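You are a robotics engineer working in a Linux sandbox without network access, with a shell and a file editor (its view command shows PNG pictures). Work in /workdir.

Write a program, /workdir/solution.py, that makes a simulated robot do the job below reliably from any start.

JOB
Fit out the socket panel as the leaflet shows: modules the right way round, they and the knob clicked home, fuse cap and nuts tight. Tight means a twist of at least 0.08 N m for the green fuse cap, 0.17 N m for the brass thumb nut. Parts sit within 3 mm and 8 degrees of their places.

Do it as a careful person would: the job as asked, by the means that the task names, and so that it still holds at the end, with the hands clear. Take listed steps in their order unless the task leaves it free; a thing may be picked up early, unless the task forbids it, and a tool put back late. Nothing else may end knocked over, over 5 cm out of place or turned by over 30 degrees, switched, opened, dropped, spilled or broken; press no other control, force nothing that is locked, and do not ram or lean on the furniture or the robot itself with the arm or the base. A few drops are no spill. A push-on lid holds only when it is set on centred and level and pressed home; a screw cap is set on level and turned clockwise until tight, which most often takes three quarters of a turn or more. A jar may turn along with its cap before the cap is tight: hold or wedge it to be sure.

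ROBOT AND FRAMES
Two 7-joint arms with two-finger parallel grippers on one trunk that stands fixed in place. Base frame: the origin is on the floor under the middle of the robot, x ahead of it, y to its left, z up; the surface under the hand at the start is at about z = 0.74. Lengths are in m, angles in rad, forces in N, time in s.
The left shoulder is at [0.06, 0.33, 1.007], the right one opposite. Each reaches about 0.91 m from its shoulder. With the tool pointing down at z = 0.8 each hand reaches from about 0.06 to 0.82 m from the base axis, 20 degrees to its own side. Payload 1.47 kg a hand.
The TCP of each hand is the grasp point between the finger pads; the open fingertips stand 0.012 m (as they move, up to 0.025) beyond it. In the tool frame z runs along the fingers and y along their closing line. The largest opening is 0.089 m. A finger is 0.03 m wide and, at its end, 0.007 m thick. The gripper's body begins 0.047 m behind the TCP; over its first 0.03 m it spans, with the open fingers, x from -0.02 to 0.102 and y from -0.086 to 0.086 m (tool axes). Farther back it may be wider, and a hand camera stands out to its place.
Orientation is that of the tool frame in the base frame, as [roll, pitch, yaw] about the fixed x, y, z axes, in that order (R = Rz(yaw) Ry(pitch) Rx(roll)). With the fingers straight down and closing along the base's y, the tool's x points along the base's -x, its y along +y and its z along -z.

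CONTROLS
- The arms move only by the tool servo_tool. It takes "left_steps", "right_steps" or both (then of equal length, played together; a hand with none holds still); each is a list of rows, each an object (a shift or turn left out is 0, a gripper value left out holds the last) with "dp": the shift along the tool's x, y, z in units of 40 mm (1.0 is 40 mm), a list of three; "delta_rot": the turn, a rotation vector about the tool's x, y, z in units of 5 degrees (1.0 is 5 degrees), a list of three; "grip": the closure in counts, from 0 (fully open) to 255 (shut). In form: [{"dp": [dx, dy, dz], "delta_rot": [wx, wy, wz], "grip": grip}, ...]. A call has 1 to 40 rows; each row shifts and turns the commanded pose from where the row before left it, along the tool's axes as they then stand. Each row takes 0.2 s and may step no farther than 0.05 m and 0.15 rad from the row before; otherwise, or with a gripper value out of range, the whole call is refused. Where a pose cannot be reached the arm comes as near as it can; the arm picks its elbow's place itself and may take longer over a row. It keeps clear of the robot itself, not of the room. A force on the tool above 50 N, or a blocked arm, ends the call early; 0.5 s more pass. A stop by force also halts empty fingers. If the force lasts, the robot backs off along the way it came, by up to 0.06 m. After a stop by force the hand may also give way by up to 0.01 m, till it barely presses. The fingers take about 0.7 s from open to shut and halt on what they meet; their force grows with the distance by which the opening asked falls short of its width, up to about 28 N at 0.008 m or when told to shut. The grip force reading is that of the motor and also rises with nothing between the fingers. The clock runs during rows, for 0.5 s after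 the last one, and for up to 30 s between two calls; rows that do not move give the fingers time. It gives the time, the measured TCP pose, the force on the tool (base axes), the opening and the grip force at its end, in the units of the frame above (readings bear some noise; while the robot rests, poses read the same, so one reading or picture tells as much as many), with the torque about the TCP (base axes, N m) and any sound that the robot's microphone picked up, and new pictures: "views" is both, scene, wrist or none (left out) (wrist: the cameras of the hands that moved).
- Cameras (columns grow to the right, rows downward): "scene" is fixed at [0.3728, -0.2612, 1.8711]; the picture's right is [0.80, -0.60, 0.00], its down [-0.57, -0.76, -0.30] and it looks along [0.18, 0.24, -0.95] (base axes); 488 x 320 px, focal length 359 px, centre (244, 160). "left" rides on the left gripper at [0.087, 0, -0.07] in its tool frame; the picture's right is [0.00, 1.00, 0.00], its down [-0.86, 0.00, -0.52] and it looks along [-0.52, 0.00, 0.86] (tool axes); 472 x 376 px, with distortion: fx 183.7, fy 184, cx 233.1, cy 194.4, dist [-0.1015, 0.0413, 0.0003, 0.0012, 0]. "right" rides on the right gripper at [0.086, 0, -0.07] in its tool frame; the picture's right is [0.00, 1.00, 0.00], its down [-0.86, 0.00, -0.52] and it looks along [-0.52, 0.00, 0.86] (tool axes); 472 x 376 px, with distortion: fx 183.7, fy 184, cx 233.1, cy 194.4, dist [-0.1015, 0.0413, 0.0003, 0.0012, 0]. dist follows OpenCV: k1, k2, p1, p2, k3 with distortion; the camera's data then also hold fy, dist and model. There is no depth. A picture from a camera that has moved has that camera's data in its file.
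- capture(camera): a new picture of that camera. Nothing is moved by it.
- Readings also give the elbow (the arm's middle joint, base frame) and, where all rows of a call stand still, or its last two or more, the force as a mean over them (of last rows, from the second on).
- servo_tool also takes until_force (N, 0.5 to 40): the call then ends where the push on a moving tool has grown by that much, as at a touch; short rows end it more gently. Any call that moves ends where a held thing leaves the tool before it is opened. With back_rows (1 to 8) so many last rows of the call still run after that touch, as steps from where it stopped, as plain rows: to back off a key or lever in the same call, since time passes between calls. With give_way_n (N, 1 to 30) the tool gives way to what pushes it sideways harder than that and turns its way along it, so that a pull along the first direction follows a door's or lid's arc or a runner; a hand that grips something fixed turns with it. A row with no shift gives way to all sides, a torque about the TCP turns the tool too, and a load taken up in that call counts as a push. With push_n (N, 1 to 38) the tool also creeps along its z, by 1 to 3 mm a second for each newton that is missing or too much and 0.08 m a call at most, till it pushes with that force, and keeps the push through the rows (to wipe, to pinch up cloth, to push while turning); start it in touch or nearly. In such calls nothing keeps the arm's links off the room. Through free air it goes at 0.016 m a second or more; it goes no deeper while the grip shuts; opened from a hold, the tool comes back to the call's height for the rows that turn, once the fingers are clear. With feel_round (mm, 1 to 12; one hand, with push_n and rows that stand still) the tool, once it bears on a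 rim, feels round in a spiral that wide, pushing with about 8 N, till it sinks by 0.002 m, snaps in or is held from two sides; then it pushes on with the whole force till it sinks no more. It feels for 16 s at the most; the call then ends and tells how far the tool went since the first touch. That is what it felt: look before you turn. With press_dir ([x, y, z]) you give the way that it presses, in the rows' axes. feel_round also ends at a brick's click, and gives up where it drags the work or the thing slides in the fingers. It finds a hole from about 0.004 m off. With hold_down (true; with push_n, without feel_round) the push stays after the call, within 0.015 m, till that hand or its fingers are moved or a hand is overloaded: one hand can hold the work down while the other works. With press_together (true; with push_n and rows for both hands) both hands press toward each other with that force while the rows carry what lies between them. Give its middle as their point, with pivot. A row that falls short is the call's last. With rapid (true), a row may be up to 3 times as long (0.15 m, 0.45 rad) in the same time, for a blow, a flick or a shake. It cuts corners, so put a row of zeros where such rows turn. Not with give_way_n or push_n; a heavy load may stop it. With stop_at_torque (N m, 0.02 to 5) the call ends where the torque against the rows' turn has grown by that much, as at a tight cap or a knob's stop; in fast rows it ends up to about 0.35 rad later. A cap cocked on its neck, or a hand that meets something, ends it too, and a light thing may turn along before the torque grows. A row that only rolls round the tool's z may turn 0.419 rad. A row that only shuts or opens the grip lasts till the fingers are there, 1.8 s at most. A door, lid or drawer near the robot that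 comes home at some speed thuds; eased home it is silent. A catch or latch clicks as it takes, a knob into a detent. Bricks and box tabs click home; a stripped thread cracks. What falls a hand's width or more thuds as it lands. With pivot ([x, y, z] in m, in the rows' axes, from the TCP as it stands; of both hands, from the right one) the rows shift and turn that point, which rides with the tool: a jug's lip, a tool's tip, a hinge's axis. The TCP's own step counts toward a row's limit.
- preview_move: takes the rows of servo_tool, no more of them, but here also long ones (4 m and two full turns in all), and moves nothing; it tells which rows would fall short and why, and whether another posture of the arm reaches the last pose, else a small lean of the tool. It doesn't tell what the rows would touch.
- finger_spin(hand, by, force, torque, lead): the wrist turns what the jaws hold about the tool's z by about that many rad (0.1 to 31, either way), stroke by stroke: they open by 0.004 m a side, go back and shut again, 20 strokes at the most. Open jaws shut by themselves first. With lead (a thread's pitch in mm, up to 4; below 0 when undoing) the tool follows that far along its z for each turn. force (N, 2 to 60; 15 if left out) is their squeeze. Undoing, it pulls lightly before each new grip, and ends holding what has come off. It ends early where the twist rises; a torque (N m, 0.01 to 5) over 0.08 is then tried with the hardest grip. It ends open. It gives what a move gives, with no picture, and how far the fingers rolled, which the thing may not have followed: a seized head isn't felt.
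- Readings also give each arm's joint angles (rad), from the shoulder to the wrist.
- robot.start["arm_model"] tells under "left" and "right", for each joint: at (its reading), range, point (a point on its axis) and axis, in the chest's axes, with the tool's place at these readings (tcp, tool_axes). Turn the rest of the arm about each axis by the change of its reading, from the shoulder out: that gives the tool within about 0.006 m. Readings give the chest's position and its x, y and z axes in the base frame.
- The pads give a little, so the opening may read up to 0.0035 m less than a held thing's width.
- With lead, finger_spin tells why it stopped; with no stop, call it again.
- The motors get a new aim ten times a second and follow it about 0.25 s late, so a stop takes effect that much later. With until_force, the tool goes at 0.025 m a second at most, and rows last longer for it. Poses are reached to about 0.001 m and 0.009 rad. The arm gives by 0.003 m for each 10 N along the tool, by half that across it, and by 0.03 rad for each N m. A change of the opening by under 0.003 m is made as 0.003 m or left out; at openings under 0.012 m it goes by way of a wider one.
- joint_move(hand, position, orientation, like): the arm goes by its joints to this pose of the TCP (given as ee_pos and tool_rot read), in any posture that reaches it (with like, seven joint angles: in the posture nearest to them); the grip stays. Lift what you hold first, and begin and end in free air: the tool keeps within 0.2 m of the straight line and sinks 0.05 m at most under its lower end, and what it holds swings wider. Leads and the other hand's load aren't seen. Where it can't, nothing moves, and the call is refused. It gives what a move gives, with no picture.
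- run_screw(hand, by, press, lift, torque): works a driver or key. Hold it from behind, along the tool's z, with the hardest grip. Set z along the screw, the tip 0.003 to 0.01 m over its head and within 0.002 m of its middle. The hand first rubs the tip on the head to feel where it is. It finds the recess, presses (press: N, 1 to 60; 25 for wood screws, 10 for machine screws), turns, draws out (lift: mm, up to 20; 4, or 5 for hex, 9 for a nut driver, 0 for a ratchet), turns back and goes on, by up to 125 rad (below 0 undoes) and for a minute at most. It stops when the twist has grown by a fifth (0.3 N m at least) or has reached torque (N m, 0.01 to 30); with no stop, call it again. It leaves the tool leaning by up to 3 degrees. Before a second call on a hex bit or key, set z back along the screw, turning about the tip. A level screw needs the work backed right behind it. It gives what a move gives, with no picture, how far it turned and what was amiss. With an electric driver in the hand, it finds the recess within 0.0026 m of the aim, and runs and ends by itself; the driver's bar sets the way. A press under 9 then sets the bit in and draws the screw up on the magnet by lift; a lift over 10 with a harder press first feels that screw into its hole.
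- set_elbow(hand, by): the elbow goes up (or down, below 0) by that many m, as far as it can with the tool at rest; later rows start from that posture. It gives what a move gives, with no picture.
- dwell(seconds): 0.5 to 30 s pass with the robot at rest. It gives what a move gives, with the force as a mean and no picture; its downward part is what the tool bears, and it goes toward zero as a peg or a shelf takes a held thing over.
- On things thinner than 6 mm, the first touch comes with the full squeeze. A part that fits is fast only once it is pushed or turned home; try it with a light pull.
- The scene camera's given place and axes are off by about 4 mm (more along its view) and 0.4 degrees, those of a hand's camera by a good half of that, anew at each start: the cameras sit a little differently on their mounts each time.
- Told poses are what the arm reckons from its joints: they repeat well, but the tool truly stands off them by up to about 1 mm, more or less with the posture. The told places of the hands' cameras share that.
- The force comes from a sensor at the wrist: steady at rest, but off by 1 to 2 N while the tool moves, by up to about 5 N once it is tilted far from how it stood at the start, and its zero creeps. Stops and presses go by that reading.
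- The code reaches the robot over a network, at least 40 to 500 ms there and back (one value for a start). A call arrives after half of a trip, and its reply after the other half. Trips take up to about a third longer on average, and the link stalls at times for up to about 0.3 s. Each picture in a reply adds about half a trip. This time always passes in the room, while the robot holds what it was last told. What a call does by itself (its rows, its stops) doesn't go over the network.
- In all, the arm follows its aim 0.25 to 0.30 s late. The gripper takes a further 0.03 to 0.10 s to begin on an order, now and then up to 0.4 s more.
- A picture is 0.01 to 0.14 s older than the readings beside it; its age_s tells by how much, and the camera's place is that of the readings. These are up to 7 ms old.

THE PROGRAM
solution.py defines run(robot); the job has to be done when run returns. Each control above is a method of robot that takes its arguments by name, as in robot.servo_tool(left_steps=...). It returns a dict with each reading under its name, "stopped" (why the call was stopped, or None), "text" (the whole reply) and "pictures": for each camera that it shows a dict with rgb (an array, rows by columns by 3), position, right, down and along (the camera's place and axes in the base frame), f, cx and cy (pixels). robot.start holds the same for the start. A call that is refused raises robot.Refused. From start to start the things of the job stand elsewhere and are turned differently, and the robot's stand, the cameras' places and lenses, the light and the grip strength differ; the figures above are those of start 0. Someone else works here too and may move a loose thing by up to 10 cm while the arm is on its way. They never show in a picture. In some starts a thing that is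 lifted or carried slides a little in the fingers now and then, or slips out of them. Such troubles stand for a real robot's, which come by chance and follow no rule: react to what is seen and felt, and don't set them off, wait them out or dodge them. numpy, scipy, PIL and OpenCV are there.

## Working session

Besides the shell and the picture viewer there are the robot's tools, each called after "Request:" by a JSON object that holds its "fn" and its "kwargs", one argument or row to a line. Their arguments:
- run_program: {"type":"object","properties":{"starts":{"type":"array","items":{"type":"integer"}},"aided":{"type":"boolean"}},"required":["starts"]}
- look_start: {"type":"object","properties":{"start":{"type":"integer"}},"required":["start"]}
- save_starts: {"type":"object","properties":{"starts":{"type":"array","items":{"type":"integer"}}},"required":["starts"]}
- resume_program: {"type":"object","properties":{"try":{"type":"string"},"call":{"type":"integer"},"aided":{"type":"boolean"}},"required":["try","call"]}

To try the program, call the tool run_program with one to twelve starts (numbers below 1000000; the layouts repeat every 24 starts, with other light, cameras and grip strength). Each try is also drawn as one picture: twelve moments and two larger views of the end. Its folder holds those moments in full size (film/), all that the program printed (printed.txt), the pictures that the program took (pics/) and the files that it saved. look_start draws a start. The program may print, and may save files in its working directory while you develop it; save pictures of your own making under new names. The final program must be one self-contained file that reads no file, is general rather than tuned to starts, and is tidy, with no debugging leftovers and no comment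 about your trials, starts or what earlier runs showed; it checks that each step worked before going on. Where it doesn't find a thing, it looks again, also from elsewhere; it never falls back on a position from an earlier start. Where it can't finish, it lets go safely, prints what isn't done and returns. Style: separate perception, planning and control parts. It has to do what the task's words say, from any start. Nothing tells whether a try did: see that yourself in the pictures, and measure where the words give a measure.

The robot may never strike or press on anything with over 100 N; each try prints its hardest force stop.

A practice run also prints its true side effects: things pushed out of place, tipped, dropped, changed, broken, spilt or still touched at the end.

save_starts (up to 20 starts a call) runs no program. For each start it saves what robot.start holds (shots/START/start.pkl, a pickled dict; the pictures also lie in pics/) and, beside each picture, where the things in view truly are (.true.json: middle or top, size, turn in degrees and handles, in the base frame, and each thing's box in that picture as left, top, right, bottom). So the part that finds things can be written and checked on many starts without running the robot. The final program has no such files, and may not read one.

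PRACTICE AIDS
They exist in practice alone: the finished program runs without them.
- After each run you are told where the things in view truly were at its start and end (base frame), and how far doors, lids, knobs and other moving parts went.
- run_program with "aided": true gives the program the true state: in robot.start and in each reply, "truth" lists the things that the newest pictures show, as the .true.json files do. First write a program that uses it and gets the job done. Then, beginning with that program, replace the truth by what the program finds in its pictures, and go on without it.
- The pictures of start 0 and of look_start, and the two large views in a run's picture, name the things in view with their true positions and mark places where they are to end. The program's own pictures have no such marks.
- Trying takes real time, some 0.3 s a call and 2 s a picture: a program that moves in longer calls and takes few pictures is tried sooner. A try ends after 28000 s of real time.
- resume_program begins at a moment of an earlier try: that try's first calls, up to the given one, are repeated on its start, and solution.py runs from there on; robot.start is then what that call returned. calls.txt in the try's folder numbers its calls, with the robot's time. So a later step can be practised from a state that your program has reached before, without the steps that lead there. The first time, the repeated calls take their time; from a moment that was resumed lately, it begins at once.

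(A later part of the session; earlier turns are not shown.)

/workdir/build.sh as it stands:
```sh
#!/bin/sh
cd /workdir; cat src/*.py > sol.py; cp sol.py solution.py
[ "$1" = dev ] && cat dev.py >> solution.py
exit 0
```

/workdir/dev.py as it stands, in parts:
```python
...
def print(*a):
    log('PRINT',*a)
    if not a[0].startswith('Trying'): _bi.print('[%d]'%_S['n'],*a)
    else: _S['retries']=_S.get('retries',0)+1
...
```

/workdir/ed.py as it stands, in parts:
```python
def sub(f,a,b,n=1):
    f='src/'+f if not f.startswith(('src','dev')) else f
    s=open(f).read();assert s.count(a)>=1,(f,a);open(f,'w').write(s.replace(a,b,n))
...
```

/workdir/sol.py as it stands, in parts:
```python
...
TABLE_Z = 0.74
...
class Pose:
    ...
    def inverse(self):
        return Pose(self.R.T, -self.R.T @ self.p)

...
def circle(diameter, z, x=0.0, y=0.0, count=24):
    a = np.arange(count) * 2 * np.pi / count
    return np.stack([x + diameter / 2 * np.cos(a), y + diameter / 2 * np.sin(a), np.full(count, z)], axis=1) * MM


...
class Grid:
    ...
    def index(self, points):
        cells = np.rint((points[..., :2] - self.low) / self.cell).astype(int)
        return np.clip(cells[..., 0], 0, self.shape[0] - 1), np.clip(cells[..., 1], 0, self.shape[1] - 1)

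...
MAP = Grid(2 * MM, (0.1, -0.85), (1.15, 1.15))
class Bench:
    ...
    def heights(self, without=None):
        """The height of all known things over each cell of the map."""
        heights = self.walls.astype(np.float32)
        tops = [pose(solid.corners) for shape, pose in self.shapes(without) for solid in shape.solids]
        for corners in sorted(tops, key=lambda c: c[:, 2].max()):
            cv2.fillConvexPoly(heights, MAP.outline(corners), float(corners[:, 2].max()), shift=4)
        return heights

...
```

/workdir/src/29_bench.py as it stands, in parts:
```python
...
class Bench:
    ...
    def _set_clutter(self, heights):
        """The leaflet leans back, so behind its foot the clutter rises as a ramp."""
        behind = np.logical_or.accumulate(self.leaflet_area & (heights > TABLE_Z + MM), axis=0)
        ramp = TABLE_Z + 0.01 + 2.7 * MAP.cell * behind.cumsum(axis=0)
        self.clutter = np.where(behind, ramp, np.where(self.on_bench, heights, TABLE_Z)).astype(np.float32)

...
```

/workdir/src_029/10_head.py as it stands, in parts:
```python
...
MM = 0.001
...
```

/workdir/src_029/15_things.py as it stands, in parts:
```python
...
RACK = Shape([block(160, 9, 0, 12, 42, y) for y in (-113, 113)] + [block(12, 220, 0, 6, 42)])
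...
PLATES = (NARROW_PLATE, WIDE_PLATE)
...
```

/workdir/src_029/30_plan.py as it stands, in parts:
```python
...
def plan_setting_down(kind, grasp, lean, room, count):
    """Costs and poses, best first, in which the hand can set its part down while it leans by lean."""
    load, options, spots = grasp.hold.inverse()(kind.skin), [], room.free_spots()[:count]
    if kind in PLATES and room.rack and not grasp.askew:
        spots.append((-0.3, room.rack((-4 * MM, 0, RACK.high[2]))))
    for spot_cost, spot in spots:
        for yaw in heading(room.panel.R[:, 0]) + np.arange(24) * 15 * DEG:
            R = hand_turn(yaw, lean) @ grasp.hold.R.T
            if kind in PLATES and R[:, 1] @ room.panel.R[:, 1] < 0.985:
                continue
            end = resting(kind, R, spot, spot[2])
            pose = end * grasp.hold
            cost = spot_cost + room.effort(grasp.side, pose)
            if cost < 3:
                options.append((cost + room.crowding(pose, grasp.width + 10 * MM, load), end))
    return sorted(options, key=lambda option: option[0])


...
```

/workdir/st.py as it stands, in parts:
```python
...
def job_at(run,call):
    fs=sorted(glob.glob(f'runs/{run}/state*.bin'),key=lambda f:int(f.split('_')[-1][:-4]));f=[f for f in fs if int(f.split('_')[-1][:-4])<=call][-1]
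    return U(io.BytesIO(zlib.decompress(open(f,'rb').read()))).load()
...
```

```bash
cd /workdir && cat src/27_parts.py
```

```text
GOOD_MATCH, FAIR_MATCH = 0.32, 0.22
WARMTH, LIGHTNESS = (1, -1, 0), (0, 0, 1)  # weights of the colour traits


def colour_traits(colours):
    logs = np.log(np.asarray(colours) + 0.03)
    return np.stack([logs[..., 0] - logs[..., 1], logs[..., 2] - logs[..., 1], logs.mean(axis=-1)], axis=-1)


def likeness(kind, colours):
    """How much the colours, from 0 to 1, are those of the kind."""
    own = colour_traits(kind.colour)
    off = colour_traits(colours) - own
    tint = np.linalg.norm(off[..., :2], axis=-1) / (0.06 + 0.25 * np.linalg.norm(own[:2]))
    shade = np.minimum(off[..., 2], 0) / 0.13 if kind.colour == WHITE else off[..., 2] / 0.35
    return np.exp(-0.5 * (tint ** 2 + shade ** 2))


def likeness_at(kind, view, pixels):
    return likeness(kind, sample(view.colours(evened=kind.colour == WHITE), pixels))


def best_views(points, views, count=3):
    """The views that show the point, or the points, largest."""
    points, sizes = np.atleast_2d(points), {}
    for view in views:
        pixels = view.project(points)
        sizes[view] = (view.inside(pixels, 12) & view.shows(points, pixels)) @ view.pixel_size(points) ** -2
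    return sorted((view for view in views if sizes[view]), key=sizes.get, reverse=True)[:count]


def blend(points, views, measure):
    """The mean of measure(view, pixels) at the points, over the views that show them; close views count most."""
    total, weights = 0.0, 0.02
    for view in views:
        pixels = view.project(points)
        weight = (sample(view.open_area(), pixels) > 0.99) * (MM / view.pixel_size(points)) ** 2
        total, weights = total + weight * measure(view, pixels), weights + weight
    return total / weights


def sightings(kind, views, grid, floor):
    """The places on the grid, best first, where a patch of the kind's colour and size lies over the floor."""
    points = grid.at_height(floor + 0.7 * kind.size[2])
    shares = blend(points, views, lambda view, pixels: likeness_at(kind, view, pixels))
    patches = ndimage.white_tophat(shares, size=round(0.07 / grid.cell))
    patches = ndimage.gaussian_filter(patches, kind.size[:2].mean() / 4 / grid.cell)
    peaks = (patches == ndimage.maximum_filter(patches, size=round(0.022 / grid.cell))) & (patches > 0.1)
    return points[peaks][np.argsort(-patches[peaks])]


def resting(kind, R, centre, floor):
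    """The pose of a part that is turned by R and rests on the floor, with its middle over centre."""
    p = centre - R @ kind.body.centre
    return Pose(R, (p[0], p[1], floor - (kind.body.corners @ R[2]).min()))


def rests(kind):
    """The turns that give the kind's plain body all its different looks on a level top."""
    steps = np.arange(0, 180, 10) * DEG
    square = abs(kind.size[0] - kind.size[1]) < MM
    standing = [turn(yaw * EZ) for yaw in (steps[:1] if kind.round else steps[:9] if square else steps)]
    if kind is FUSE_STAND:
        return standing
    return standing + [turn(yaw * EZ) @ turn(np.pi / 2 * EX) for yaw in steps]


def ways_round(kind):
    """The turns about its middle that leave the kind's plain body much the same."""
    if kind in (NUT, FUSE, FUSE_STAND):
        return [np.eye(3)]
    if kind.round:
        return [np.eye(3), turn(np.pi * EX)]
    return [Q for Q in Rotation.create_group("O").as_matrix().round()
            if np.abs(np.abs(Q) @ kind.size - kind.size).max() < 3 * MM]


def colour_match(kind, pose, views):
    """How much, from 0 to 1, the part's upper side has the kind's colour."""
    points = pose(kind.body.centre + (kind.body.points - kind.body.centre) * 0.75)
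    points = points[points[:, 2] >= np.percentile(points[:, 2], 70) - 0.1 * MM]
    values = []
    for view in views:
        pixels = view.project(points)
        values.append(likeness_at(kind, view, pixels[view.shows(points, pixels)]))
    values = np.concatenate(values + [[]])
    return float(values.sum() / (len(values) + 1))


def face_evidence(kind, pose, views):
    """Above 0 where the views show the marks on the part's face, below 0 where they show it without them."""
    xy = np.mgrid[-20:21, -20:21].reshape(2, -1).T
    xy = xy[(np.abs(xy) <= kind.size[:2] / MM / 2 - 2.5).all(axis=1)]
    pattern = sum(shade * np.clip(0.5 + (size / 2 - np.linalg.norm(xy - (x, y), axis=1)) / 2.5, 0, 1)
                  for x, y, size, shade in kind.marks)
    points = pose(np.c_[xy, np.full(len(xy), kind.face)] * MM)
    middle, evidence = points.mean(axis=0), 0.0
    channel = 0 if kind is RED_SWITCH else 1  # a dark dot on red shows in the red channel alone
    for view in views:
        facing = unit(view.eye - middle) @ pose.R[:, 2]
        pixels = view.project(points)
        shown = view.shows(points, pixels)
        if facing > 0.3 and shown.mean() > 0.8:
            wanted, seen = pattern[shown], sample(view.colours(), pixels[shown])[:, channel]
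            agreement = np.cov(wanted, seen)[0, 1] / wanted.std() / np.hypot(seen.std(), 0.025)
            evidence += (agreement - 0.35) * min(1.0, facing * (1.3 * MM / view.pixel_size(middle)) ** 2)
    return evidence


def bore_evidence(kind, pose, views):
    """Above 0 where the views show a dark bore in the part's foot or a plain top, below 0 for the reverse."""
    evidence = 0.0
    for z, outward in ((0, -1), (kind.size[2] / MM, 1)):
        rings = pose([circle(size, z) for size in (0.4 * kind.bore, (kind.bore + kind.size[0] / MM) / 2)])
        middle = rings[0].mean(axis=0)
        for view in views:
            facing, pixels = outward * unit(view.eye - middle) @ pose.R[:, 2], view.project(rings)
            if facing > 0.45 and view.shows(rings[0], pixels[0]).all():
                inner, outer = np.median(sample(view.colours(), pixels).mean(axis=2), axis=1)
                plain = min(inner / np.clip(outer, 0.02, 1.2 * np.mean(kind.colour)), 1.0)
                evidence += outward * (plain - 0.62) * min(1.0, facing * (1.3 * MM / view.pixel_size(middle)) ** 2)
    return evidence


def outline_misfit(kind, pose, view):
    """By how many pixels one end of a coloured part is blunter or sharper than its shape would show."""
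    drawn = view.project(pose(kind.shape.corners))
    spans = [np.arange(low - 3, high + 3, 0.25) for low, high in zip(drawn.min(axis=0), drawn.max(axis=0))]
    pixels = np.dstack(np.meshgrid(*spans))
    seen = pixels[ndimage.binary_opening(likeness_at(kind, view, pixels) > 0.2, iterations=2)]
    if len(seen) == 0:
        return 0.0
    ways = circle(2000, 0, count=32)[:, :2].T
    gaps = np.fft.rfft((seen @ ways).max(axis=0) - (drawn @ ways).max(axis=0)) / 16
    return float(np.linalg.norm(gaps[3:8:2]))


def settle(kind, pose, views, shape=None):
    shape = shape or kind.shape
    return fit_pose(shape, pose, views, level_spread(2 * MM, 5 * DEG), (2.5, 1.5, 1.2))


def orient(part):
    """Decides from the part's views which way round it is; face down only once all other faces look blank."""
    kind, floor = part.kind, part.pose(part.kind.body.corners)[:, 2].min()
    views = best_views(part.centre, part.views, 8)
    options = []
    for Q in ways_round(kind):
        pose = settle(kind, resting(kind, part.pose.R @ Q, part.centre, floor), views[:3])
        if kind.marks:
            evidence = -0.25 if pose.R[2, 2] < -0.5 else face_evidence(kind, pose, views) + 0.02 * pose.R[2, 2]
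        elif kind.bore:
            evidence = bore_evidence(kind, pose, views)
        else:
            evidence = -sum(outline_misfit(kind, pose, view) * (0.8 * MM / view.pixel_size(part.centre)) ** 2
                            for view in views[:3]) / 3
        options.append((evidence, pose))
    options.sort(key=lambda option: -option[0])
    part.pose = options[0][1]
    lead = options[0][0] - options[1][0] if len(options) > 1 else np.inf
    part.sure = lead > 0.2 and (options[0][0] > 0.2 or not kind.marks)


def part_match(kind, pose, views):
    return edge_match(kind.body, pose, views) * np.sqrt(colour_match(kind, pose, views))


def examine(kind, place, views, floor):
    """The part of this kind that best explains what the views show at the place."""
    near = best_views(place, views)
    if not near:
        return None
    radius = 1.5 * MM * round(kind.size.max() / (4 * MM))
    tries = [slide_search(kind.body, resting(kind, R, place, floor), near, radius, 1.5 * MM) for R in rests(kind)]
    tries.sort(key=lambda t: -t[0])
    poses = [settle(kind, pose, near, kind.body) for _, pose in tries[:4]]
    matches = [part_match(kind, pose, near) for pose in poses]
    return Part(kind, poses[int(np.argmax(matches))], max(matches), views=list(views))


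def fit_any_way(shape, starts, views, radius, ways, count):
    """Poses for a shape that may lie tilted: the starts that slide into place best, each fitted freely."""
    tries = sorted((slide_search(shape, start, views, radius, ways=ways) for start in starts), key=lambda t: -t[0])
    spread = np.repeat([4 * MM, 20 * DEG], 3)
    return [fit_pose(shape, pose, views, spread, (5, 4, 3, 3, 2, 2, 1.5)) for _, pose in tries[:count]]


def examine_perched(kind, place, views):
    """The part of this kind that best explains the views, with its middle near the place and turned any way."""
    turns = rests(kind) + list(Rotation.random(40 if kind.round else 160, random_state=0).as_matrix())
    starts = [Pose(R, place - R @ kind.body.centre) for R in turns]
    poses = fit_any_way(kind.body, starts, views, 12 * MM, (EX, EY, EZ), 16)
    matches = [part_match(kind, pose, views) for pose in poses]
    return Part(kind, poses[int(np.argmax(matches))], max(matches), True, perched=True)


def plate_match(kind, pose, views):
    rails = pose([(x * (kind.size[0] / 2 - 3 * MM), y, 4 * MM) for x in (-1, 1) for y in np.linspace(-0.2, 0.2, 40)])
    colour = np.mean(blend(rails, views, lambda view, pixels: likeness_at(kind, view, pixels)))
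    return edge_match(kind.shape, pose, views) * min(1.0, colour / 0.2)


def find_plate(kind, views, floors, others):
    """The plate of this kind, lying on one of the floors or else perched, or None. others are plates that are known."""
    masks = {view: np.float32(likeness(kind, view.colours()) * ~view.covered_by(others, 2)) for view in views}

    def roughs(z):
        rough = find_slab(views, masks, kind.shape, kind.windows, z)
        return [rough * level_pose(0, 0, z - kind.size[2], yaw) for yaw in (0, np.pi)]

    def lies_flat(pose):
        lowest = np.sort(pose(kind.body.corners)[:, 2])[:4]
        return any(np.abs(lowest - floor).max() < 2.5 * MM for floor in floors)

    starts = [rough.shifted((floor - floors[0]) * EZ) for rough in roughs(floors[0] + kind.size[2]) for floor in floors]
    near = best_views(starts[0](kind.skin), views, 5)
    poses = [settle_slab(kind.shape, start, near) for start in starts]
    found = [Part(kind, pose, plate_match(kind, pose, near), True) for pose in poses]
    if max(plate.match for plate in found) < 0.6:
        for z in TABLE_Z + np.arange(14, 65, 12) * MM:
            starts = [rough * Pose(turn(np.array([pitch, roll, 0]) * DEG)) for rough in roughs(z)
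                      for pitch in (-4, 0, 4) for roll in range(-80, 81, 20)]
            near = best_views(starts[0](kind.skin), views, 5)
            found += [Part(kind, pose, plate_match(kind, pose, near) - 0.08, True, perched=True)
                      for pose in fit_any_way(kind.shape, starts, near, 24 * MM, (EX, EY), 5) if not lies_flat(pose)]
    plate = max(found, key=lambda plate: plate.match)
    if plate.pose.R[2, 2] < 0:
        plate.pose = plate.pose.turned(turn(np.pi * plate.pose.R[:, 1]), plate.centre)
    return plate if plate.match > 0.33 else None


def trait_map(views, points, known, weights, limit):
    """A weighted sum of the colour traits at the points, kept within limit, with the known shapes blanked."""
    def measure(view, pixels):
        traits = colour_traits(view.colours()) * ~view.covered_by(known, 2)[..., None]
        return sample(np.clip(traits @ np.float32(weights), -limit, limit), pixels)

    return np.float32(blend(points, views, measure))


def find_standing_fuse(views, grid, known, bare):
    """What looks most like the fuse standing on a bare cell of the grid: a bluish top over a dark foot."""
    dips = []
    for z, weights, limit, size in ((2 * MM, LIGHTNESS, 1.0, 0.02), (31.5 * MM, WARMTH, 0.15, 0.011)):
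        image = trait_map(views, grid.at_height(TABLE_Z + z), known, weights, limit)
        image = ndimage.gaussian_filter(image, 1.5 * MM / grid.cell)
        width = 2 * round(size / grid.cell / 2) + 1
        dips.append(np.minimum(*(ndimage.black_tophat(image, size) for size in ((1, width), (width, 1)))))
    match = bare * np.sqrt(np.minimum(dips[0], 6 * dips[1]) * np.minimum(dips[1], dips[0]))
    at = np.unravel_index(match.argmax(), grid.shape)
    return Part(FUSE, level_pose(*grid.xy[at], TABLE_Z), np.tanh(6 * match[at]), True, list(views))


def find_lying_fuse(views, grid, known, bare):
    """What looks most like the fuse lying on a bare cell of the grid: a light cream middle between bluish ends."""
    def mean(image, weights):
        return cv2.filter2D(image, -1, weights / weights.sum())

    points, found = grid.at_height(TABLE_Z + 4 * MM), []
    tint, light = trait_map(views, points, known, WARMTH, 0.15), trait_map(views, points, known, LIGHTNESS, 2.0)
    reach = round(0.022 / grid.cell)
    offsets = np.dstack(np.mgrid[-reach:reach + 1, -reach:reach + 1]) * grid.cell / MM
    for yaw in np.arange(0, 180, 3) * DEG:
        along, across = np.moveaxis(offsets @ turn(yaw * EZ)[:2, :2], -1, 0)
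        window = (abs(along) < 20) & (abs(across) < 9)
        rod = np.interp(abs(along), (8, 10, 15, 17), (1, -0.7, -0.7, 0)) * np.interp(abs(across), (1.5, 4), (1, 0))
        level, square = mean(tint, window), mean(tint ** 2, window)
        pattern = window * (rod - rod[window].mean()) / rod[window].std() / window.sum()
        match = cv2.filter2D(tint, -1, pattern) / np.sqrt(np.maximum(square - level ** 2, 0) + 0.02 ** 2)
        for way in (-1, 1):
            match -= np.clip(0.12 + 3 * (mean(tint, np.maximum(-rod, 0) * (along * way > 0)) - level), 0, 1)
        flanks = window & (abs(along) < 10) & (abs(across) > 4)
        match -= np.clip(0.2 - 2 * (mean(light, np.maximum(rod, 0)) - mean(light, flanks)), 0, 1)
        at = np.unravel_index((bare * match).argmax(), grid.shape)
        pose = resting(FUSE, turn(yaw * EZ) @ turn(np.pi / 2 * EY), np.r_[grid.xy[at], 0], TABLE_Z)
        found.append(Part(FUSE, pose, bare[at] * match[at] - 0.08, True, list(views)))
    return max(found, key=lambda part: part.match)


def find_again(part, view, known=()):
    """Fits the part anew, near where it was among the known shapes; tells whether the view shows it there."""
    kind, views = part.kind, [view]
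    shape = kind.shape if part.sure else kind.body

    def merit(pose):
        marks = face_evidence(kind, pose, views) if kind.marks and part.sure else 0
        moved = np.linalg.norm(pose(shape.centre) - part.pose(shape.centre))
        return edge_match(shape, pose, views) + 0.3 * marks - 5 * moved + (colour_match(kind, pose, views) > 0.08)

    if kind in PLATES:
        pose = settle_slab(kind.shape, part.pose, views)
        there = edge_match(kind.shape, pose, views) > 0.4
    elif kind is FUSE:
        grid = Grid(0.7 * MM, part.centre[:2] - 0.035, part.centre[:2] + 0.035)
        finder = find_standing_fuse if part.upright else find_lying_fuse
        found = finder(part.views + views, grid, known, np.linalg.norm(grid.xy - part.centre[:2], axis=2) < 0.012)
        pose = max((found.pose, found.pose.turned(turn(np.pi * EZ), found.centre)),
                   key=lambda pose: pose.R[:, 2] @ part.pose.R[:, 2])
        there = found.match > 0.15 and np.linalg.norm(pose.p - part.pose.p) < 7 * MM
    else:
        turns = (0,) if kind.round and part.upright else (-12, -6, 0, 6, 12)
        starts = [slide_search(shape, part.pose.turned(turn(yaw * DEG * EZ), part.centre), views, 20 * MM, 1.2 * MM)[1]
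                  for yaw in turns]
        pose = max((settle(kind, start, views, shape) for start in starts + [part.pose]), key=merit)
        edges = max(edge_match(kind.body, pose, views), edge_match(shape, pose, views))
        there = edges > 0.35 and colour_match(kind, pose, views) > 0.08
        if kind.round and part.upright:
            pose = Pose(part.pose.R, pose.p)
    if there:
        part.pose = pose
        part.views.append(view)
    return there


def find_held(kind, expected, view):
    """The pose of a held part, which may have slid down between the pads; a plate may also have turned there.

    One view does not tell a slide from a shift toward the camera's side, and of the two a slide is likelier.
    """
    if kind is FUSE:  # its metal ends hardly show between the fingers
        return expected
    axes = view.tool.R
    shifts, turns = ((2, 0.4, 0.5), (0.4, 2, 0.4)) if kind in PLATES else ((1.5, 0.3, 0.01), (0.01, 0.01, 0.01))
    spread = np.r_[np.multiply(shifts, MM), np.multiply(turns, DEG)]
    moves = [x * MM * axes[:, 0] for x in range(-3, 2)] + [-slid * MM * EZ for slid in range(2, 13)]
    merits = [edge_match(kind.shape, expected.shifted(move), [view], soft=True) - 5 * np.linalg.norm(move)
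              - 0.035 * (move[2] < -1.9 * MM) for move in moves]
    return fit_pose(kind.shape, expected.shifted(moves[np.argmax(merits)]), [view], spread, axes=axes)


def clutter_heights(views, known, grid):
    """How high things reach that are neither the bench top nor among the known shapes."""
    masks = []
    for view in views:
        traits = colour_traits(cv2.GaussianBlur(view.colours(), (0, 0), 1))
        edges = np.sqrt((view.slope_u ** 2 + view.slope_v ** 2).mean(axis=2)) > 5 * view.noise
        mask = np.uint8((np.linalg.norm(traits[..., :2], axis=2) > 0.13) | (traits[..., 2] < -0.8) | edges)
        mask[view.covered_by(known, 3)] = 0
        masks.append(cv2.morphologyEx(mask, cv2.MORPH_CLOSE, np.ones((13, 13), np.uint8)).astype(np.float32))
    heights, step = np.full(grid.shape, TABLE_Z), 12 * MM
    solid = np.ones(grid.shape, bool)
    for level in range(16):
        points = grid.at_height(TABLE_Z + (level + 0.5) * step)[solid]
        seen, covered = np.zeros(len(points)), np.zeros(len(points))
        for view, mask in zip(views, masks):
            pixels = view.project(points)
            shown = (sample(view.open_area(), pixels) > 0.99) * (MM / view.pixel_size(points)) ** 2
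            seen += shown
            covered += shown * sample(mask, pixels)
        solid[solid] = (covered >= 0.75 * seen) & ((seen > 0) | (level > 0))
        heights[solid] += step
        if not solid.any():
            break
    return np.where(solid, 1.05, heights)
```

```bash
cd /workdir && ./build.sh && cat > tclut.py <<'EOF'
from st import *
import sys
ims=[]
for a in sys.argv[1:]:
    run,call=a.split(':')
    j=job_at(run,int(call));b=j.bench
    H=np.maximum(b.clutter,b.heights())
    im=cv2.applyColorMap(np.uint8(np.clip((H-TABLE_Z)/0.12,0,1)*255),cv2.COLORMAP_JET)
    for p in b.loose:
        i,k=MAP.index(p.centre);cv2.circle(im,(int(k),int(i)),9,(255,255,255),1)
        print(run,p.kind.name,(b.panel.inverse()(p.centre)*1000).round())
    ims.append(im[::-1,::-1][:420,100:900])
cv2.imwrite('v/a.png',np.vstack(ims))
EOF
python3 tclut.py 029_start33:667 029_start31:658
```

```text
029_start33 thumb nut [ 241. -450.    7.]
029_start33 fuse stand [ 85. 364.   7.]
029_start33 thumb nut [ 297. -327.    7.]
029_start31 thumb nut [ 359. -304.    7.]
029_start31 thumb nut [ 289. -224.    6.]
029_start31 fuse stand [123. 318.   7.]
029_start31 thumb nut [ 262. -290.    7.]
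```

View /workdir/v/a.png

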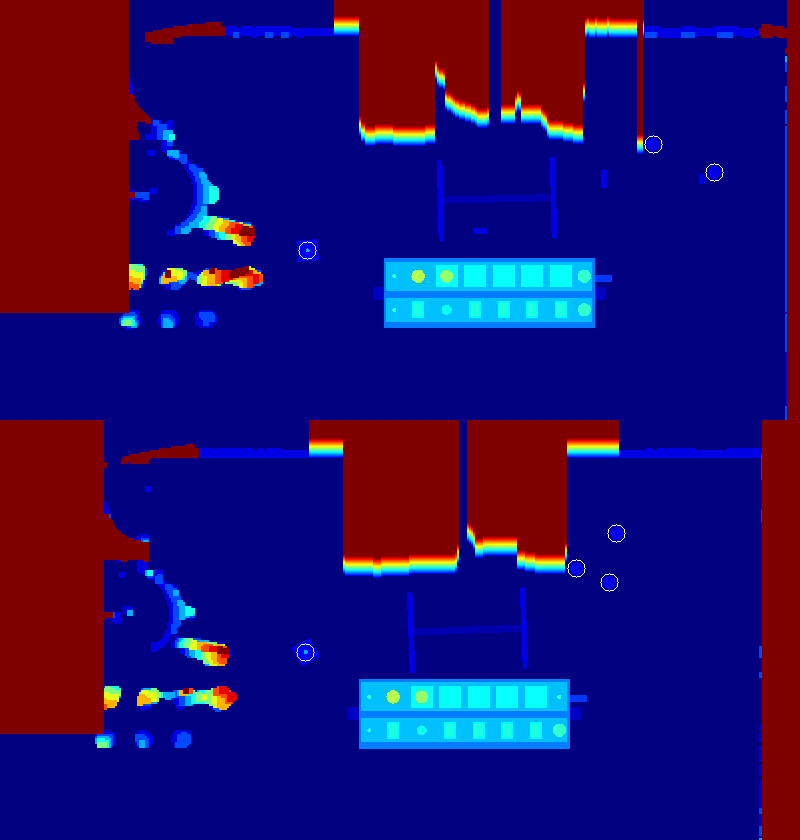

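```bash
cd /workdir && cat > e.py <<'EOF'
from ed import *
sub('29_bench.py','''        ramp = TABLE_Z + 0.01''','''        behind = ndimage.binary_opening(behind, np.ones((1, round(0.04 / MAP.cell))))
        ramp = TABLE_Z + 0.01''')
sub('30_plan.py','''        spots.append((-0.3, room.rack((-4 * MM, 0, RACK.high[2]))))
''','''        behind_panel = room.panel.inverse()(room.rack.p)[0]
        spots.append((-0.3, room.rack((max(0.135 - behind_panel, -4 * MM), 0, RACK.high[2]))))
''')
EOF
python3 e.py && ./build.sh && grep -n "fingers met\|PLAN\|=====" runs/029_start24/log.txt | sed -n '/wide/,/nut/p' | cut -c1-200; for s in 24 27 31 32 33 34 35 36; do python3 - <<EOF
from st import *
b=job_at('029_start$s',100).bench
print($s,(b.panel.inverse()(b.rack.p)*1000).round(),[(p.kind.name,(b.panel.inverse()(p.centre)*1000).round()) for p in b.loose if p.kind in PLATES])
EOF
done; cat src/10_head.py src/15_things.py src/17_hand.py
```

```text
52:[34 52s] ===== the socket at 28 mm in the wide row real 128
53:[34 52s] PLAN right (443.2 -285.7 783.1 tw-2 ln-0) w42/56  -> (596.0 -1.2 797.1 tw0 ln-0) SEATS 0.04
84:[56 107s] ===== the socket at -28 mm in the wide row real 171
85:[56 107s] PLAN right (612.9 -328.0 783.1 tw54 ln-0) w42/56  -> (596.0 -58.2 797.1 tw90 ln-0) SEATS 0.05
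119:[81 148s] ===== the socket at -86 mm in the wide row real 212
120:[81 148s] PLAN right (585.4 -394.6 783.1 tw86 ln-0) w42/56  -> (596.0 -115.2 797.1 tw90 ln0) SEATS 0.06
151:[103 178s] ===== the charger at -142 mm in the wide row real 237
152:[103 178s] PLAN right (622.7 -466.3 783.1 tw47 ln0) w42/56  -> (596.0 -172.2 797.1 tw90 ln-0) SEATS 0.05
181:[123 207s] ===== the timer at 86 mm in the wide row real 257
182:[123 207s] PLAN right (685.0 -307.4 783.1 tw98 ln-0) w42/56  -> (596.0 55.8 797.1 tw90 ln0) SEATS 0.09
217:[149 240s] ===== the white switch at -142 mm in the narrow row real 282
218:[149 240s] PLAN left (458.0 238.5 784.3 tw-12 ln-0) w22/36  -> (534.0 -172.2 798.3 tw0 ln-0) SEATS 1.47
252:[173 276s] ===== the white switch at -86 mm in the narrow row real 310
259:[176 281s] PLAN left (586.6 221.7 767.1 tw63 ln0) w32/46  -> (406.0 -43.5 767.1 tw-45 ln0) relay 2.26
286:[197 310s] PLAN right (395.4 -32.4 770.0 tw135 ln-18) w32/46  -> (347.4 -18.4 765.6 tw105 ln72) relay 1.25
314:[218 338s] PLAN right (342.4 -0.0 784.3 tw15 ln-0) w22/36  -> (529.0 -115.2 798.3 tw0 ln0) SEATS 0.01
345:[239 369s] ===== the white switch at -28 mm in the narrow row real 377
354:[243 378s] PLAN left (529.9 363.5 769.3 tw-8 ln10) w32/46  -> (400.7 -38.2 769.3 tw-45 ln10) relay 2.20
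381:[263 406s] PLAN right (395.9 -33.6 770.0 tw135 ln-18) w32/46  -> (347.4 -18.4 765.6 tw105 ln72) relay 1.25
409:[284 432s] PLAN right (342.6 0.2 784.3 tw15 ln0) w22/36  -> (529.0 -58.2 798.3 tw0 ln-0) SEATS 0.02
441:[306 472s] ===== the white switch at 28 mm in the narrow row real 453
450:[310 478s] PLAN left (607.1 346.4 769.3 tw49 ln10) w32/46  -> (401.2 -37.8 769.3 tw-60 ln10) relay 2.22
477:[330 502s] PLAN right (408.7 -48.2 770.0 tw-60 ln-18) w32/46  -> (347.4 -18.4 765.6 tw105 ln72) relay 1.26
501:[344 526s] PLAN left (357.3 30.6 770.0 tw-61 ln-18) w32/46  -> (352.0 -63.5 770.8 tw240 ln72) relay 1.41
527:[364 551s] PLAN right (342.5 -79.9 784.3 tw150 ln-0) w22/36  -> (529.0 -1.2 798.3 tw0 ln-0) SEATS 0.08
557:[384 583s] ===== the pilot light at 86 mm in the narrow row real 534
566:[388 590s] PLAN left (378.7 82.6 770.3 tw170 ln-18) w18/32  -> (348.0 20.5 765.6 tw255 ln72) relay 1.41
593:[409 616s] PLAN left (342.9 -0.3 783.9 tw-45 ln0) w18/32  -> (529.0 55.8 797.9 tw-30 ln0) SEATS 0.01
625:[431 662s] ===== the red switch at 142 mm in the narrow row real 592
626:[431 662s] PLAN left (636.0 280.7 784.3 tw-4 ln-0) w22/36  -> (529.0 112.8 798.3 tw0 ln-0) SEATS 0.02
656:[452 690s] ===== the timer knob at 86 mm in the wide row real 612
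657:[452 690s] PLAN right (685.3 -396.8 768.3 tw0 ln0) w24/38  -> (596.0 55.8 815.3 tw30 ln-0) SEATS 0.06
694:[479 727s] ===== the fuse at 142 mm in the wide row real 644
695:[479 727s] PLAN left (714.9 272.4 791.8 tw2 ln10) w6/20  -> (592.6 113.7 817.8 tw-15 ln10) SEATS 0.05
729:[502 760s] ===== the fuse cap at 142 mm in the wide row real 668
730:[502 760s] PLAN left (764.1 337.2 777.3 tw-0 ln0) w25/39  -> (596.0 112.8 816.3 tw-15 ln-0) SEATS 0.19
779:[535 835s] ===== the narrow plate at 0 mm in the narrow row real 729
780:[535 835s] PLAN right (682.1 -9.2 776.6 tw90 ln0) w46/60  -> (529.0 -29.7 794.6 tw90 ln-0) SEATS 0.08
811:[554 869s] PLAN left (687.1 -6.9 778.4 tw-90 ln8) w46/60  -> (529.0 -26.7 796.4 tw-90 ln8) SEATS 0.09
842:[575 901s] ===== the wide plate at 0 mm in the wide row real 774
843:[575 901s] PLAN right (761.4 -9.4 782.0 tw-0 ln20) w13/27  -> (677.5 -9.1 782.0 tw0 ln20) relay 1.54
867:[592 924s] PLAN right (679.2 -8.6 775.2 tw90 ln0) w56/70  -> (596.0 -29.7 793.2 tw90 ln0) SEATS 0.69
876:[597 931s] PRINT Trying again: the fingers met something on their way to the wide plate.
878:[598 932s] PLAN left (679.2 -6.3 777.1 tw-90 ln8) w56/70  -> (596.0 -26.9 795.1 tw-90 ln8) SEATS 0.70
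889:[604 942s] PRINT Trying again: the fingers met something on their way to the wide plate.
891:[605 944s] PLAN right (678.7 -7.9 775.2 tw90 ln0) w56/70  -> (596.0 -29.7 793.2 tw90 ln-0) SEATS 1.29
901:[610 954s] PRINT Trying again: the fingers met something on their way to the wide plate.
903:[611 955s] PLAN left (679.4 -6.1 777.1 tw-90 ln8) w56/70  -> (596.0 -26.9 795.1 tw-90 ln8) SEATS 1.30
933:[631 984s] ===== the thumb nut at -190 mm in the narrow row real 831
1036:[702 1130s] ===== the thumb nut at -190 mm in the wide row real 951
1037:[702 1130s] PLAN right (787.0 -391.0 769.0 tw-1 ln10) w25/39  -> (400.0 -2.5 769.0 tw45 ln10) relay 1.09
1069:[725 1159s] PLAN right (402.4 0.3 768.3 tw45 ln-0) w25/39  -> (596.0 -219.7 806.3 tw90 ln-0) SEATS 0.03
1144:[777 1291s] ===== the thumb nut at 190 mm in the narrow row real 1096
1248:[850 1441s] ===== the thumb nut at 190 mm in the wide row real 1207
1249:[850 1441s] PLAN right (863.0 -425.4 770.9 tw0 ln30) w25/39  -> (403.5 -3.9 770.9 tw105 ln30) relay 1.25
1282:[875 1475s] PLAN left (403.1 0.1 768.3 tw-45 ln-0) w25/39  -> (595.9 160.3 806.3 tw-60 ln0) SEATS 0.02
1314:[896 1502s] PLAN left (465.0 222.9 768.3 tw-15 ln0) w25/39  -> (595.9 160.3 806.3 tw-90 ln0) SEATS 0.03
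24 [120.  20.   0.] [('wide plate', array([199.,  20.,  16.])), ('narrow plate', array([120.,  20.,  16.]))]
27 [133. -15.   0.] [('wide plate', array([213., -13.,  16.])), ('narrow plate', array([133., -15.,  16.]))]
31 [125.  -8.   0.] [('narrow plate', array([125.,  -8.,  16.])), ('wide plate', array([205.,  -5.,  16.]))]
32 [130.   3.   0.] [('narrow plate', array([130.,   3.,  16.])), ('wide plate', array([210.,   5.,  16.]))]
33 [146. -16.   0.] [('narrow plate', array([146., -16.,  16.])), ('wide plate', array([227., -14.,  16.]))]
34 [151.  44.   0.] [('narrow plate', array([151.,  44.,  16.])), ('wide plate', array([231.,  42.,  16.]))]
35 [138.  -0.   0.] [('wide plate', array([218.,  -0.,  16.])), ('narrow plate', array([138.,  -0.,  16.]))]
36 [141.  24.   0.] [('narrow plate', array([141.,  24.,  16.])), ('wide plate', array([221.,  28.,  16.]))]
"""Fits out the socket panel as its leaflet shows.

The file has five parts: the shapes of the things, perception, planning, control, and the job itself.
Lengths are in metres. A thing's own frame has its origin in the middle of its foot and z up; on the
panel, x points to the row of wide bays and y to the end with the fuse holder. The mark of a module
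lies on its own +x side, so a fitted module has the axes of the panel.
"""
import copy
from dataclasses import dataclass, field

import cv2
import numpy as np
from scipy import ndimage
from scipy.optimize import least_squares
from scipy.sparse.csgraph import dijkstra
from scipy.spatial import ConvexHull
from scipy.spatial.transform import Rotation

MM = 0.001
DEG = np.pi / 180
EX, EY, EZ = np.eye(3)
TABLE_Z = 0.74


# ======================================================================================================
# Geometry and shapes
# ======================================================================================================

def unit(v):
    v = np.asarray(v, float)
    return v / np.maximum(np.linalg.norm(v, axis=-1, keepdims=True), 1e-12)


def wrap(angle):
    return (angle + np.pi) % (2 * np.pi) - np.pi


def turn(vector):
    """The rotation matrix of a rotation vector."""
    return cv2.Rodrigues(np.asarray(vector, float))[0]


def turn_vector(matrix):
    return Rotation.from_matrix(matrix).as_rotvec()


def turn_onto(a, b):
    """The smallest rotation that takes direction a onto direction b."""
    axis = np.cross(a, b)
    return turn(unit(axis) * np.arctan2(np.linalg.norm(axis), a @ b))


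def angle_between(a, b):
    return float(np.arccos(np.clip(unit(a) @ unit(b), -1, 1)))


def heading(v):
    return float(np.arctan2(v[1], v[0]))


class Pose:
    """A rigid transform: rotation matrix R and position p."""

    def __init__(self, R=None, p=(0, 0, 0)):
        self.R = np.eye(3) if R is None else np.asarray(R, float)
        self.p = np.asarray(p, float)

    def __call__(self, points):
        return np.asarray(points, float) @ self.R.T + self.p

    def __mul__(self, other):
        return Pose(self.R @ other.R, self(other.p))

    def inverse(self):
        return Pose(self.R.T, -self.R.T @ self.p)

    def shifted(self, by):
        return Pose(self.R, self.p + by)

    def turned(self, R, about):
        return Pose(R @ self.R, about + R @ (self.p - about))


def level_pose(x, y, z, yaw=0.0):
    return Pose(turn(yaw * EZ), (x, y, z))


class Solid:
    """A convex body, given by its corners."""

    def __init__(self, corners):
        self.corners = np.asarray(corners, float)
        self.hull = ConvexHull(self.corners)
        self.planes = np.unique(self.hull.equations.round(7), axis=0)

    def creases(self):
        """Yields the ends of each edge and the normals of the two faces that meet in it."""
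        hull = self.hull
        for face, neighbours in enumerate(hull.neighbors):
            for k, other in enumerate(neighbours):
                normals = hull.equations[[face, other], :3]
                if other > face and normals[0] @ normals[1] < 0.9999:
                    yield self.corners[np.delete(hull.simplices[face], k)], normals

    def hides(self, points, eye):
        """Which of the points the body hides from the eye."""
        depth = points @ self.planes[:, :3].T + self.planes[:, 3] + 0.3 * MM
        rate = (eye - points) @ self.planes[:, :3].T
        cross = -depth / np.where(np.abs(rate) < 1e-9, 1e-9, rate)
        enters = np.where(rate < 0, cross, 0).max(axis=1)
        leaves = np.where(rate >= 0, cross, 1).min(axis=1)
        return np.maximum(enters, 0) < np.minimum(leaves, 1)


def rectangle(size_x, size_y, z, x=0.0, y=0.0):
    """The corners of a level rectangle, anticlockwise; sizes are given in mm, as in all shapes."""
    signs = [(1, 1), (-1, 1), (-1, -1), (1, -1)]
    return np.array([(x + a * size_x / 2, y + b * size_y / 2, z) for a, b in signs]) * MM


def circle(diameter, z, x=0.0, y=0.0, count=24):
    a = np.arange(count) * 2 * np.pi / count
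    return np.stack([x + diameter / 2 * np.cos(a), y + diameter / 2 * np.sin(a), np.full(count, z)], axis=1) * MM


def block(size_x, size_y, low, high, x=0.0, y=0.0):
    return Solid(np.vstack([rectangle(size_x, size_y, z, x, y) for z in (low, high)]))


def cylinder(diameter, low, high, x=0.0, y=0.0):
    return Solid(np.vstack([circle(diameter, z, x, y) for z in (low, high)]))


def surface_points(solids, spacing):
    """Points all over the faces of the solids."""
    points = []
    for solid in solids:
        for a, b, c in solid.corners[solid.hull.simplices]:
            count = int(max(np.linalg.norm(b - a), np.linalg.norm(c - a), np.linalg.norm(c - b)) / spacing) + 1
            i, j = np.triu_indices(count + 1)
            points.append(a + np.outer(j - i, b - a) / count + np.outer(i, c - a) / count)
    points = np.vstack(points)
    return points[np.unique(np.rint(points / spacing * 1.5), axis=0, return_index=True)[1]]


class Shape:
    """Convex solids, with outlines drawn on their upper faces, as the points along their edges.

    An outline is a loop of corners and a shade: -1 where its inside is darker than what surrounds it,
    +1 where it is lighter, 0 where either may be.
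    """

    def __init__(self, solids, outlines=(), spacing=2.5 * MM, edges=None):
        self.solids = list(solids)
        self.corners = np.vstack([solid.corners for solid in self.solids])
        self.low, self.high = self.corners.min(axis=0), self.corners.max(axis=0)
        self.centre = (self.low + self.high) / 2
        if edges is None:
            rows = []
            for solid in self.solids:
                for ends, normals in solid.creases():
                    rows += self._sample(ends, normals, 0, spacing)
            for loop, shade in outlines:
                for ends in zip(loop, np.roll(loop, -1, axis=0)):
                    rows += self._sample(ends, (EZ, EZ), shade, spacing)
            edges = [np.array(column) for column in zip(*rows)]
        self.points, self.along, self.face_a, self.face_b, self.shade = edges
        bend = (self.face_a * self.face_b).sum(axis=1)
        self.rounded = (bend > 0.9) & (bend < 0.99999)

    @staticmethod
    def _sample(ends, normals, shade, spacing):
        a, b = ends
        count = max(1, round(np.linalg.norm(b - a) / spacing))
        return [(a + (b - a) * (k + 0.5) / count, unit(b - a), *normals, shade) for k in range(count)]

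    @classmethod
    def joined(cls, members, near, radius):
        """One shape of several shapes at their poses, with only the edges within radius of a point."""
        solids = [Solid(pose(solid.corners)) for shape, pose in members for solid in shape.solids]
        edges = [(pose(s.points), s.along @ pose.R.T, s.face_a @ pose.R.T, s.face_b @ pose.R.T, s.shade)
                 for s, pose in members]
        edges = [np.concatenate(column) for column in zip(*edges)]
        keep = np.linalg.norm(edges[0] - near, axis=1) < radius
        return cls(solids, edges=[column[keep] for column in edges])

    def seen_from(self, eye):
        """The indices of the edge points that show from the eye, which is given in the shape's frame."""
        sight = unit(eye - self.points)
        a, b = (sight * self.face_a).sum(axis=1), (sight * self.face_b).sum(axis=1)
        index = np.flatnonzero(np.where(self.rounded, a * b < 0, np.maximum(a, b) > 0.12))
        if len(self.solids) > 1:
            for solid in self.solids:
                index = index[~solid.hides(self.points[index], eye)]
        return index

@dataclass(eq=False)
class Kind:
    """A kind of part.

    colour is in units of the bench top's. marks are the discs (x, y, diameter, shade) on its face, at
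    height face; bore is the diameter of a hole in its foot alone. While it is being fitted, the fingers
    must stay grip_height over its foot.
    """
    name: str
    solids: list
    colour: tuple
    grip_height: float
    marks: list = ()
    face: float = 0.0
    windows: list = ()
    round: bool = False
    bore: float = 0.0

    def __post_init__(self):
        outlines = [(circle(size, self.face, x, y, 12), shade) for x, y, size, shade in self.marks if size > 5]
        outlines += [(loop, 0) for loop in self.windows]
        self.shape = Shape(self.solids, outlines, spacing=(4 if self.windows else 2) * MM)
        self.body = Shape(self.solids[:1])
        self.size = self.body.high - self.body.low
        self.skin = surface_points(self.solids[:1], (12 if self.windows else 8) * MM)


def switch(name, colour):
    rocker = np.vstack([rectangle(24, 15, 31), rectangle(24, 15, 33.4) + np.outer([-1, 1, 1, -1], 1.5 * MM * EZ)])
    return Kind(name, [block(32, 22, 0, 31), Solid(rocker)], colour, 19, [(7, 0, 6.5, -1)], 32.6)


PANEL_HEIGHT, BAY_DEPTH, PLATE_THICKNESS = 30, 16, 8
WIDE_ROW, NARROW_ROW = 33.5, -33.5
COLUMNS = [142.5 - 57 * k for k in range(6)]
STUDS = [(x, y) for y in (-190, 190) for x in (NARROW_ROW, WIDE_ROW)]
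BAYS = ([rectangle(42.8, 42.8, PANEL_HEIGHT, WIDE_ROW, y) for y in COLUMNS[1:]]
        + [rectangle(32.8, 22.8, PANEL_HEIGHT, NARROW_ROW, y) for y in COLUMNS[:1] + COLUMNS[2:]]
        + [circle(18.6, PANEL_HEIGHT, NARROW_ROW, COLUMNS[1])])
PANEL = Shape([block(138, 420, 0, PANEL_HEIGHT), cylinder(18.4, PANEL_HEIGHT, 48, WIDE_ROW, COLUMNS[0])],
              [(loop, -1) for loop in BAYS], spacing=3 * MM)
PANEL_FITTINGS = Shape([cylinder(6, PANEL_HEIGHT, 50, x, y) for x, y in STUDS]
                       + [block(24, 464, 0, 8), block(12, 36, 0, 22, 30, -226)])
RACK = Shape([block(160, 9, 0, 12, 42, y) for y in (-113, 113)] + [block(12, 220, 0, 6, 42)])

WHITE, CREAM = (1.25, 1.23, 1.22), (1.16, 1.08, 0.9)
MODULE_BODY = block(42, 42, 0, 32)
DIAL = [(r * np.cos(a), r * np.sin(a), 2.2, 1) for a in np.arange(-135, 136, 27) * DEG for r in (14.7, 17.3)]
PORTS = [(x, y, 5, -0.5) for x in (3.5, -7.5) for y in (-5, 0, 5)]
STUD_HOLES = [circle(7, PLATE_THICKNESS, 0, y, 8) for y in (-190, 190)]

SOCKET = Kind("socket", [MODULE_BODY], WHITE, 19, [(10, 0, 8, -1), (-8, 9, 5.6, -1), (-8, -9, 5.6, -1)], 32)
CHARGER = Kind("charger", [MODULE_BODY], (0.43, 0.47, 0.57), 19, PORTS + [(14, 0, 5, 1)], 32)
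TIMER = Kind("timer", [MODULE_BODY, cylinder(6, 32, 42)], (0.23, 0.4, 0.68), 19, DIAL, 32)
WHITE_SWITCH = switch("white switch", WHITE)
RED_SWITCH = switch("red switch", (0.82, 0.24, 0.24))
PILOT = Kind("pilot light", [Solid(np.vstack([circle(18, 0), circle(18, 29.5), circle(12, 33)]))],
             (1.0, 0.6, 0.24), 18.5, round=True)
KNOB = Kind("timer knob", [cylinder(24, 0, 16)], (0.26, 0.28, 0.32), 3, round=True, bore=7)
FUSE = Kind("fuse", [cylinder(6, 0, 32)], (1.15, 1.07, 1.0), 20.5, round=True)
FUSE_STAND = Kind("fuse stand", [block(40, 40, 0, 14), cylinder(6, 14, 36)], (0.78, 0.62, 0.42), 3)
FUSE_IN_STAND = Pose(p=4 * MM * EZ)
CAP = Kind("fuse cap", [cylinder(24.8, 0, 27.5)], (0.22, 0.54, 0.34), 12, round=True, bore=19)
NUT = Kind("thumb nut", [cylinder(24.8, 0, 13)], (0.68, 0.55, 0.19), 3, round=True)
NARROW_PLATE = Kind("narrow plate", [block(46, 410, 0, PLATE_THICKNESS)], CREAM, 1, windows=(
    [rectangle(34, 24, PLATE_THICKNESS, 0, y) for y in COLUMNS[:1] + COLUMNS[2:]]
    + [circle(20, PLATE_THICKNESS, 0, COLUMNS[1])] + STUD_HOLES))
WIDE_PLATE = Kind("wide plate", [block(56, 410, 0, PLATE_THICKNESS)], CREAM, 1, windows=(
    [rectangle(44, 44, PLATE_THICKNESS, 0, y) for y in COLUMNS[1:]]
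    + [circle(28, PLATE_THICKNESS, 0, COLUMNS[0])] + STUD_HOLES))
PLATES = (NARROW_PLATE, WIDE_PLATE)


@dataclass(eq=False)
class Part:
    """A part where it was last seen.

    sure tells that its way round is known, perched that it has fallen onto or against something.
    stand is the part that it stands in.
    """
    kind: Kind
    pose: Pose
    match: float = 1.0
    sure: bool = False
    views: list = field(default_factory=list)
    perched: bool = False
    stand: object = None

    @property
    def centre(self):
        return self.pose(self.kind.body.centre)

    @property
    def corners(self):
        return self.pose(self.kind.shape.corners)

    @property
    def upright(self):
        return self.pose.R[2, 2] > 0.9


@dataclass(eq=False)
class Seat:
    """A place of the leaflet, in mm in the panel's frame.

    The part's foot passes rim on its way in and ends at foot; within entered of that it has found its way.
    A thread has so many turns of this pitch, and is tight at this torque.
    """
    kind: Kind
    x: float
    y: float
    foot: float
    rim: float
    entered: float
    fastening: str
    torque: float = 0.0
    pitch: float = 0.0
    turns: int = 0

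    @property
    def pose(self):
        return Pose(p=np.array([self.x, self.y, self.foot]) * MM)

    def __str__(self):
        return f"the {self.kind.name} at {self.y:.0f} mm in the {'wide' if self.x > 0 else 'narrow'} row"


def bay(kind, row, column):
    return Seat(kind, row, COLUMNS[column], PANEL_HEIGHT - BAY_DEPTH, PANEL_HEIGHT, 12, "click")


LEAFLET = ([bay(SOCKET, WIDE_ROW, column) for column in (2, 3, 4)]
           + [bay(CHARGER, WIDE_ROW, 5), bay(TIMER, WIDE_ROW, 1)]
           + [bay(WHITE_SWITCH, NARROW_ROW, column) for column in (5, 4, 3, 2)]
           + [bay(PILOT, NARROW_ROW, 1), bay(RED_SWITCH, NARROW_ROW, 0)]
           + [Seat(KNOB, WIDE_ROW, COLUMNS[1], 47, 56, 6, "click"),
              Seat(FUSE, WIDE_ROW, COLUMNS[0], 30, 48, 9, "loose"),
              Seat(CAP, WIDE_ROW, COLUMNS[0], 39, 62, 7.5, "thread", 0.08, 2, 3),
              Seat(NARROW_PLATE, NARROW_ROW, 0, 30, 50, 2.5, "loose"),
              Seat(WIDE_PLATE, WIDE_ROW, 0, 30, 67, 2.5, "loose")]
           + [Seat(NUT, x, y, 38, 50, 14, "thread", 0.17, 0.8, 6) for x, y in STUDS])


FULL_OPENING = 0.0887


def fingertip(opening):
    """How far the fingertips stand beyond the TCP at this opening."""
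    return float(np.interp(opening / MM, [0, 10, 30, 40, 51, 61, 75, 89],
                           [24.5, 25.4, 25.3, 24.3, 23.0, 21.4, 17.4, 12.4])) * MM


def finger_solids(opening, _known={}):
    """The fingers and their links in the tool's frame."""
    key = round(opening / MM * 2)
    if key not in _known:
        gap, tip = key / 4, fingertip(opening) / MM
        _known[key] = []
        for side in (-1, 1):
            link = [rectangle(32, 20, tip - 42, 0, side * (gap + 10)), rectangle(40, 50, -47, 0, side * 40)]
            _known[key] += [block(30, 7, tip - 18, tip, 0, side * (gap + 3.5)),
                            block(30, 14, tip - 42, tip - 18, 0, side * (gap + 7)), Solid(np.vstack(link))]
    return _known[key]


HAND_BODY = surface_points([block(44, 172, -77, -47), block(48, 56, -100, -47, 82), block(80, 130, -150, -77),
                            cylinder(100, -300, -150)], 22 * MM)


def finger_points(opening, _known={}):
    key = round(opening / MM)
    if key not in _known:
        solids = finger_solids(key * MM)
        edges = Shape(solids[0:2] + solids[3:5], spacing=5 * MM)
        _known[key] = np.vstack([edges.points, edges.corners, solids[2].corners, solids[5].corners])
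    return _known[key]
```

```bash
cd /workdir && ./build.sh dev && python3 -c "import ast;ast.parse(open('solution.py').read())" && cp -r src src_030 && cat rep.py && df -h /workdir | tail -1
```

```text
import glob,re,sys
for f in sorted(glob.glob('runs/%s*/log.txt'%sys.argv[1])):
    L=open(f).read().split('\n');seat='';out=[];th=[];last=None
    for l in L:
        n=l[1:].split(' ')[0]
        if '=====' in l:
            seat=' '.join(l.split('=====')[1].split(' at ')[0].split()[1:])[:9]
            if last: th.append(last);last=None
        if 'STROKE' in l: m=re.search(r'STROKE ([-\d.]+) \+([-\d.]+)',l);last='%.1f'%(float(m[1])+float(m[2]))
        if 'REFUSED' in l: out.append(n+' REFUSED')
        if 'PRINT' in l and 'fitted out' not in l:
            t=l.split('PRINT ')[1].replace('Trying again: ','');out.append(n+' '+seat+': '+('slip' if 'left the tool' in t else t[:60]))
    print(f.split('/')[1],'threads',th+[last],'|','; '.join(out))
/dev/vda        252G  5.3G   76G   7% /
```

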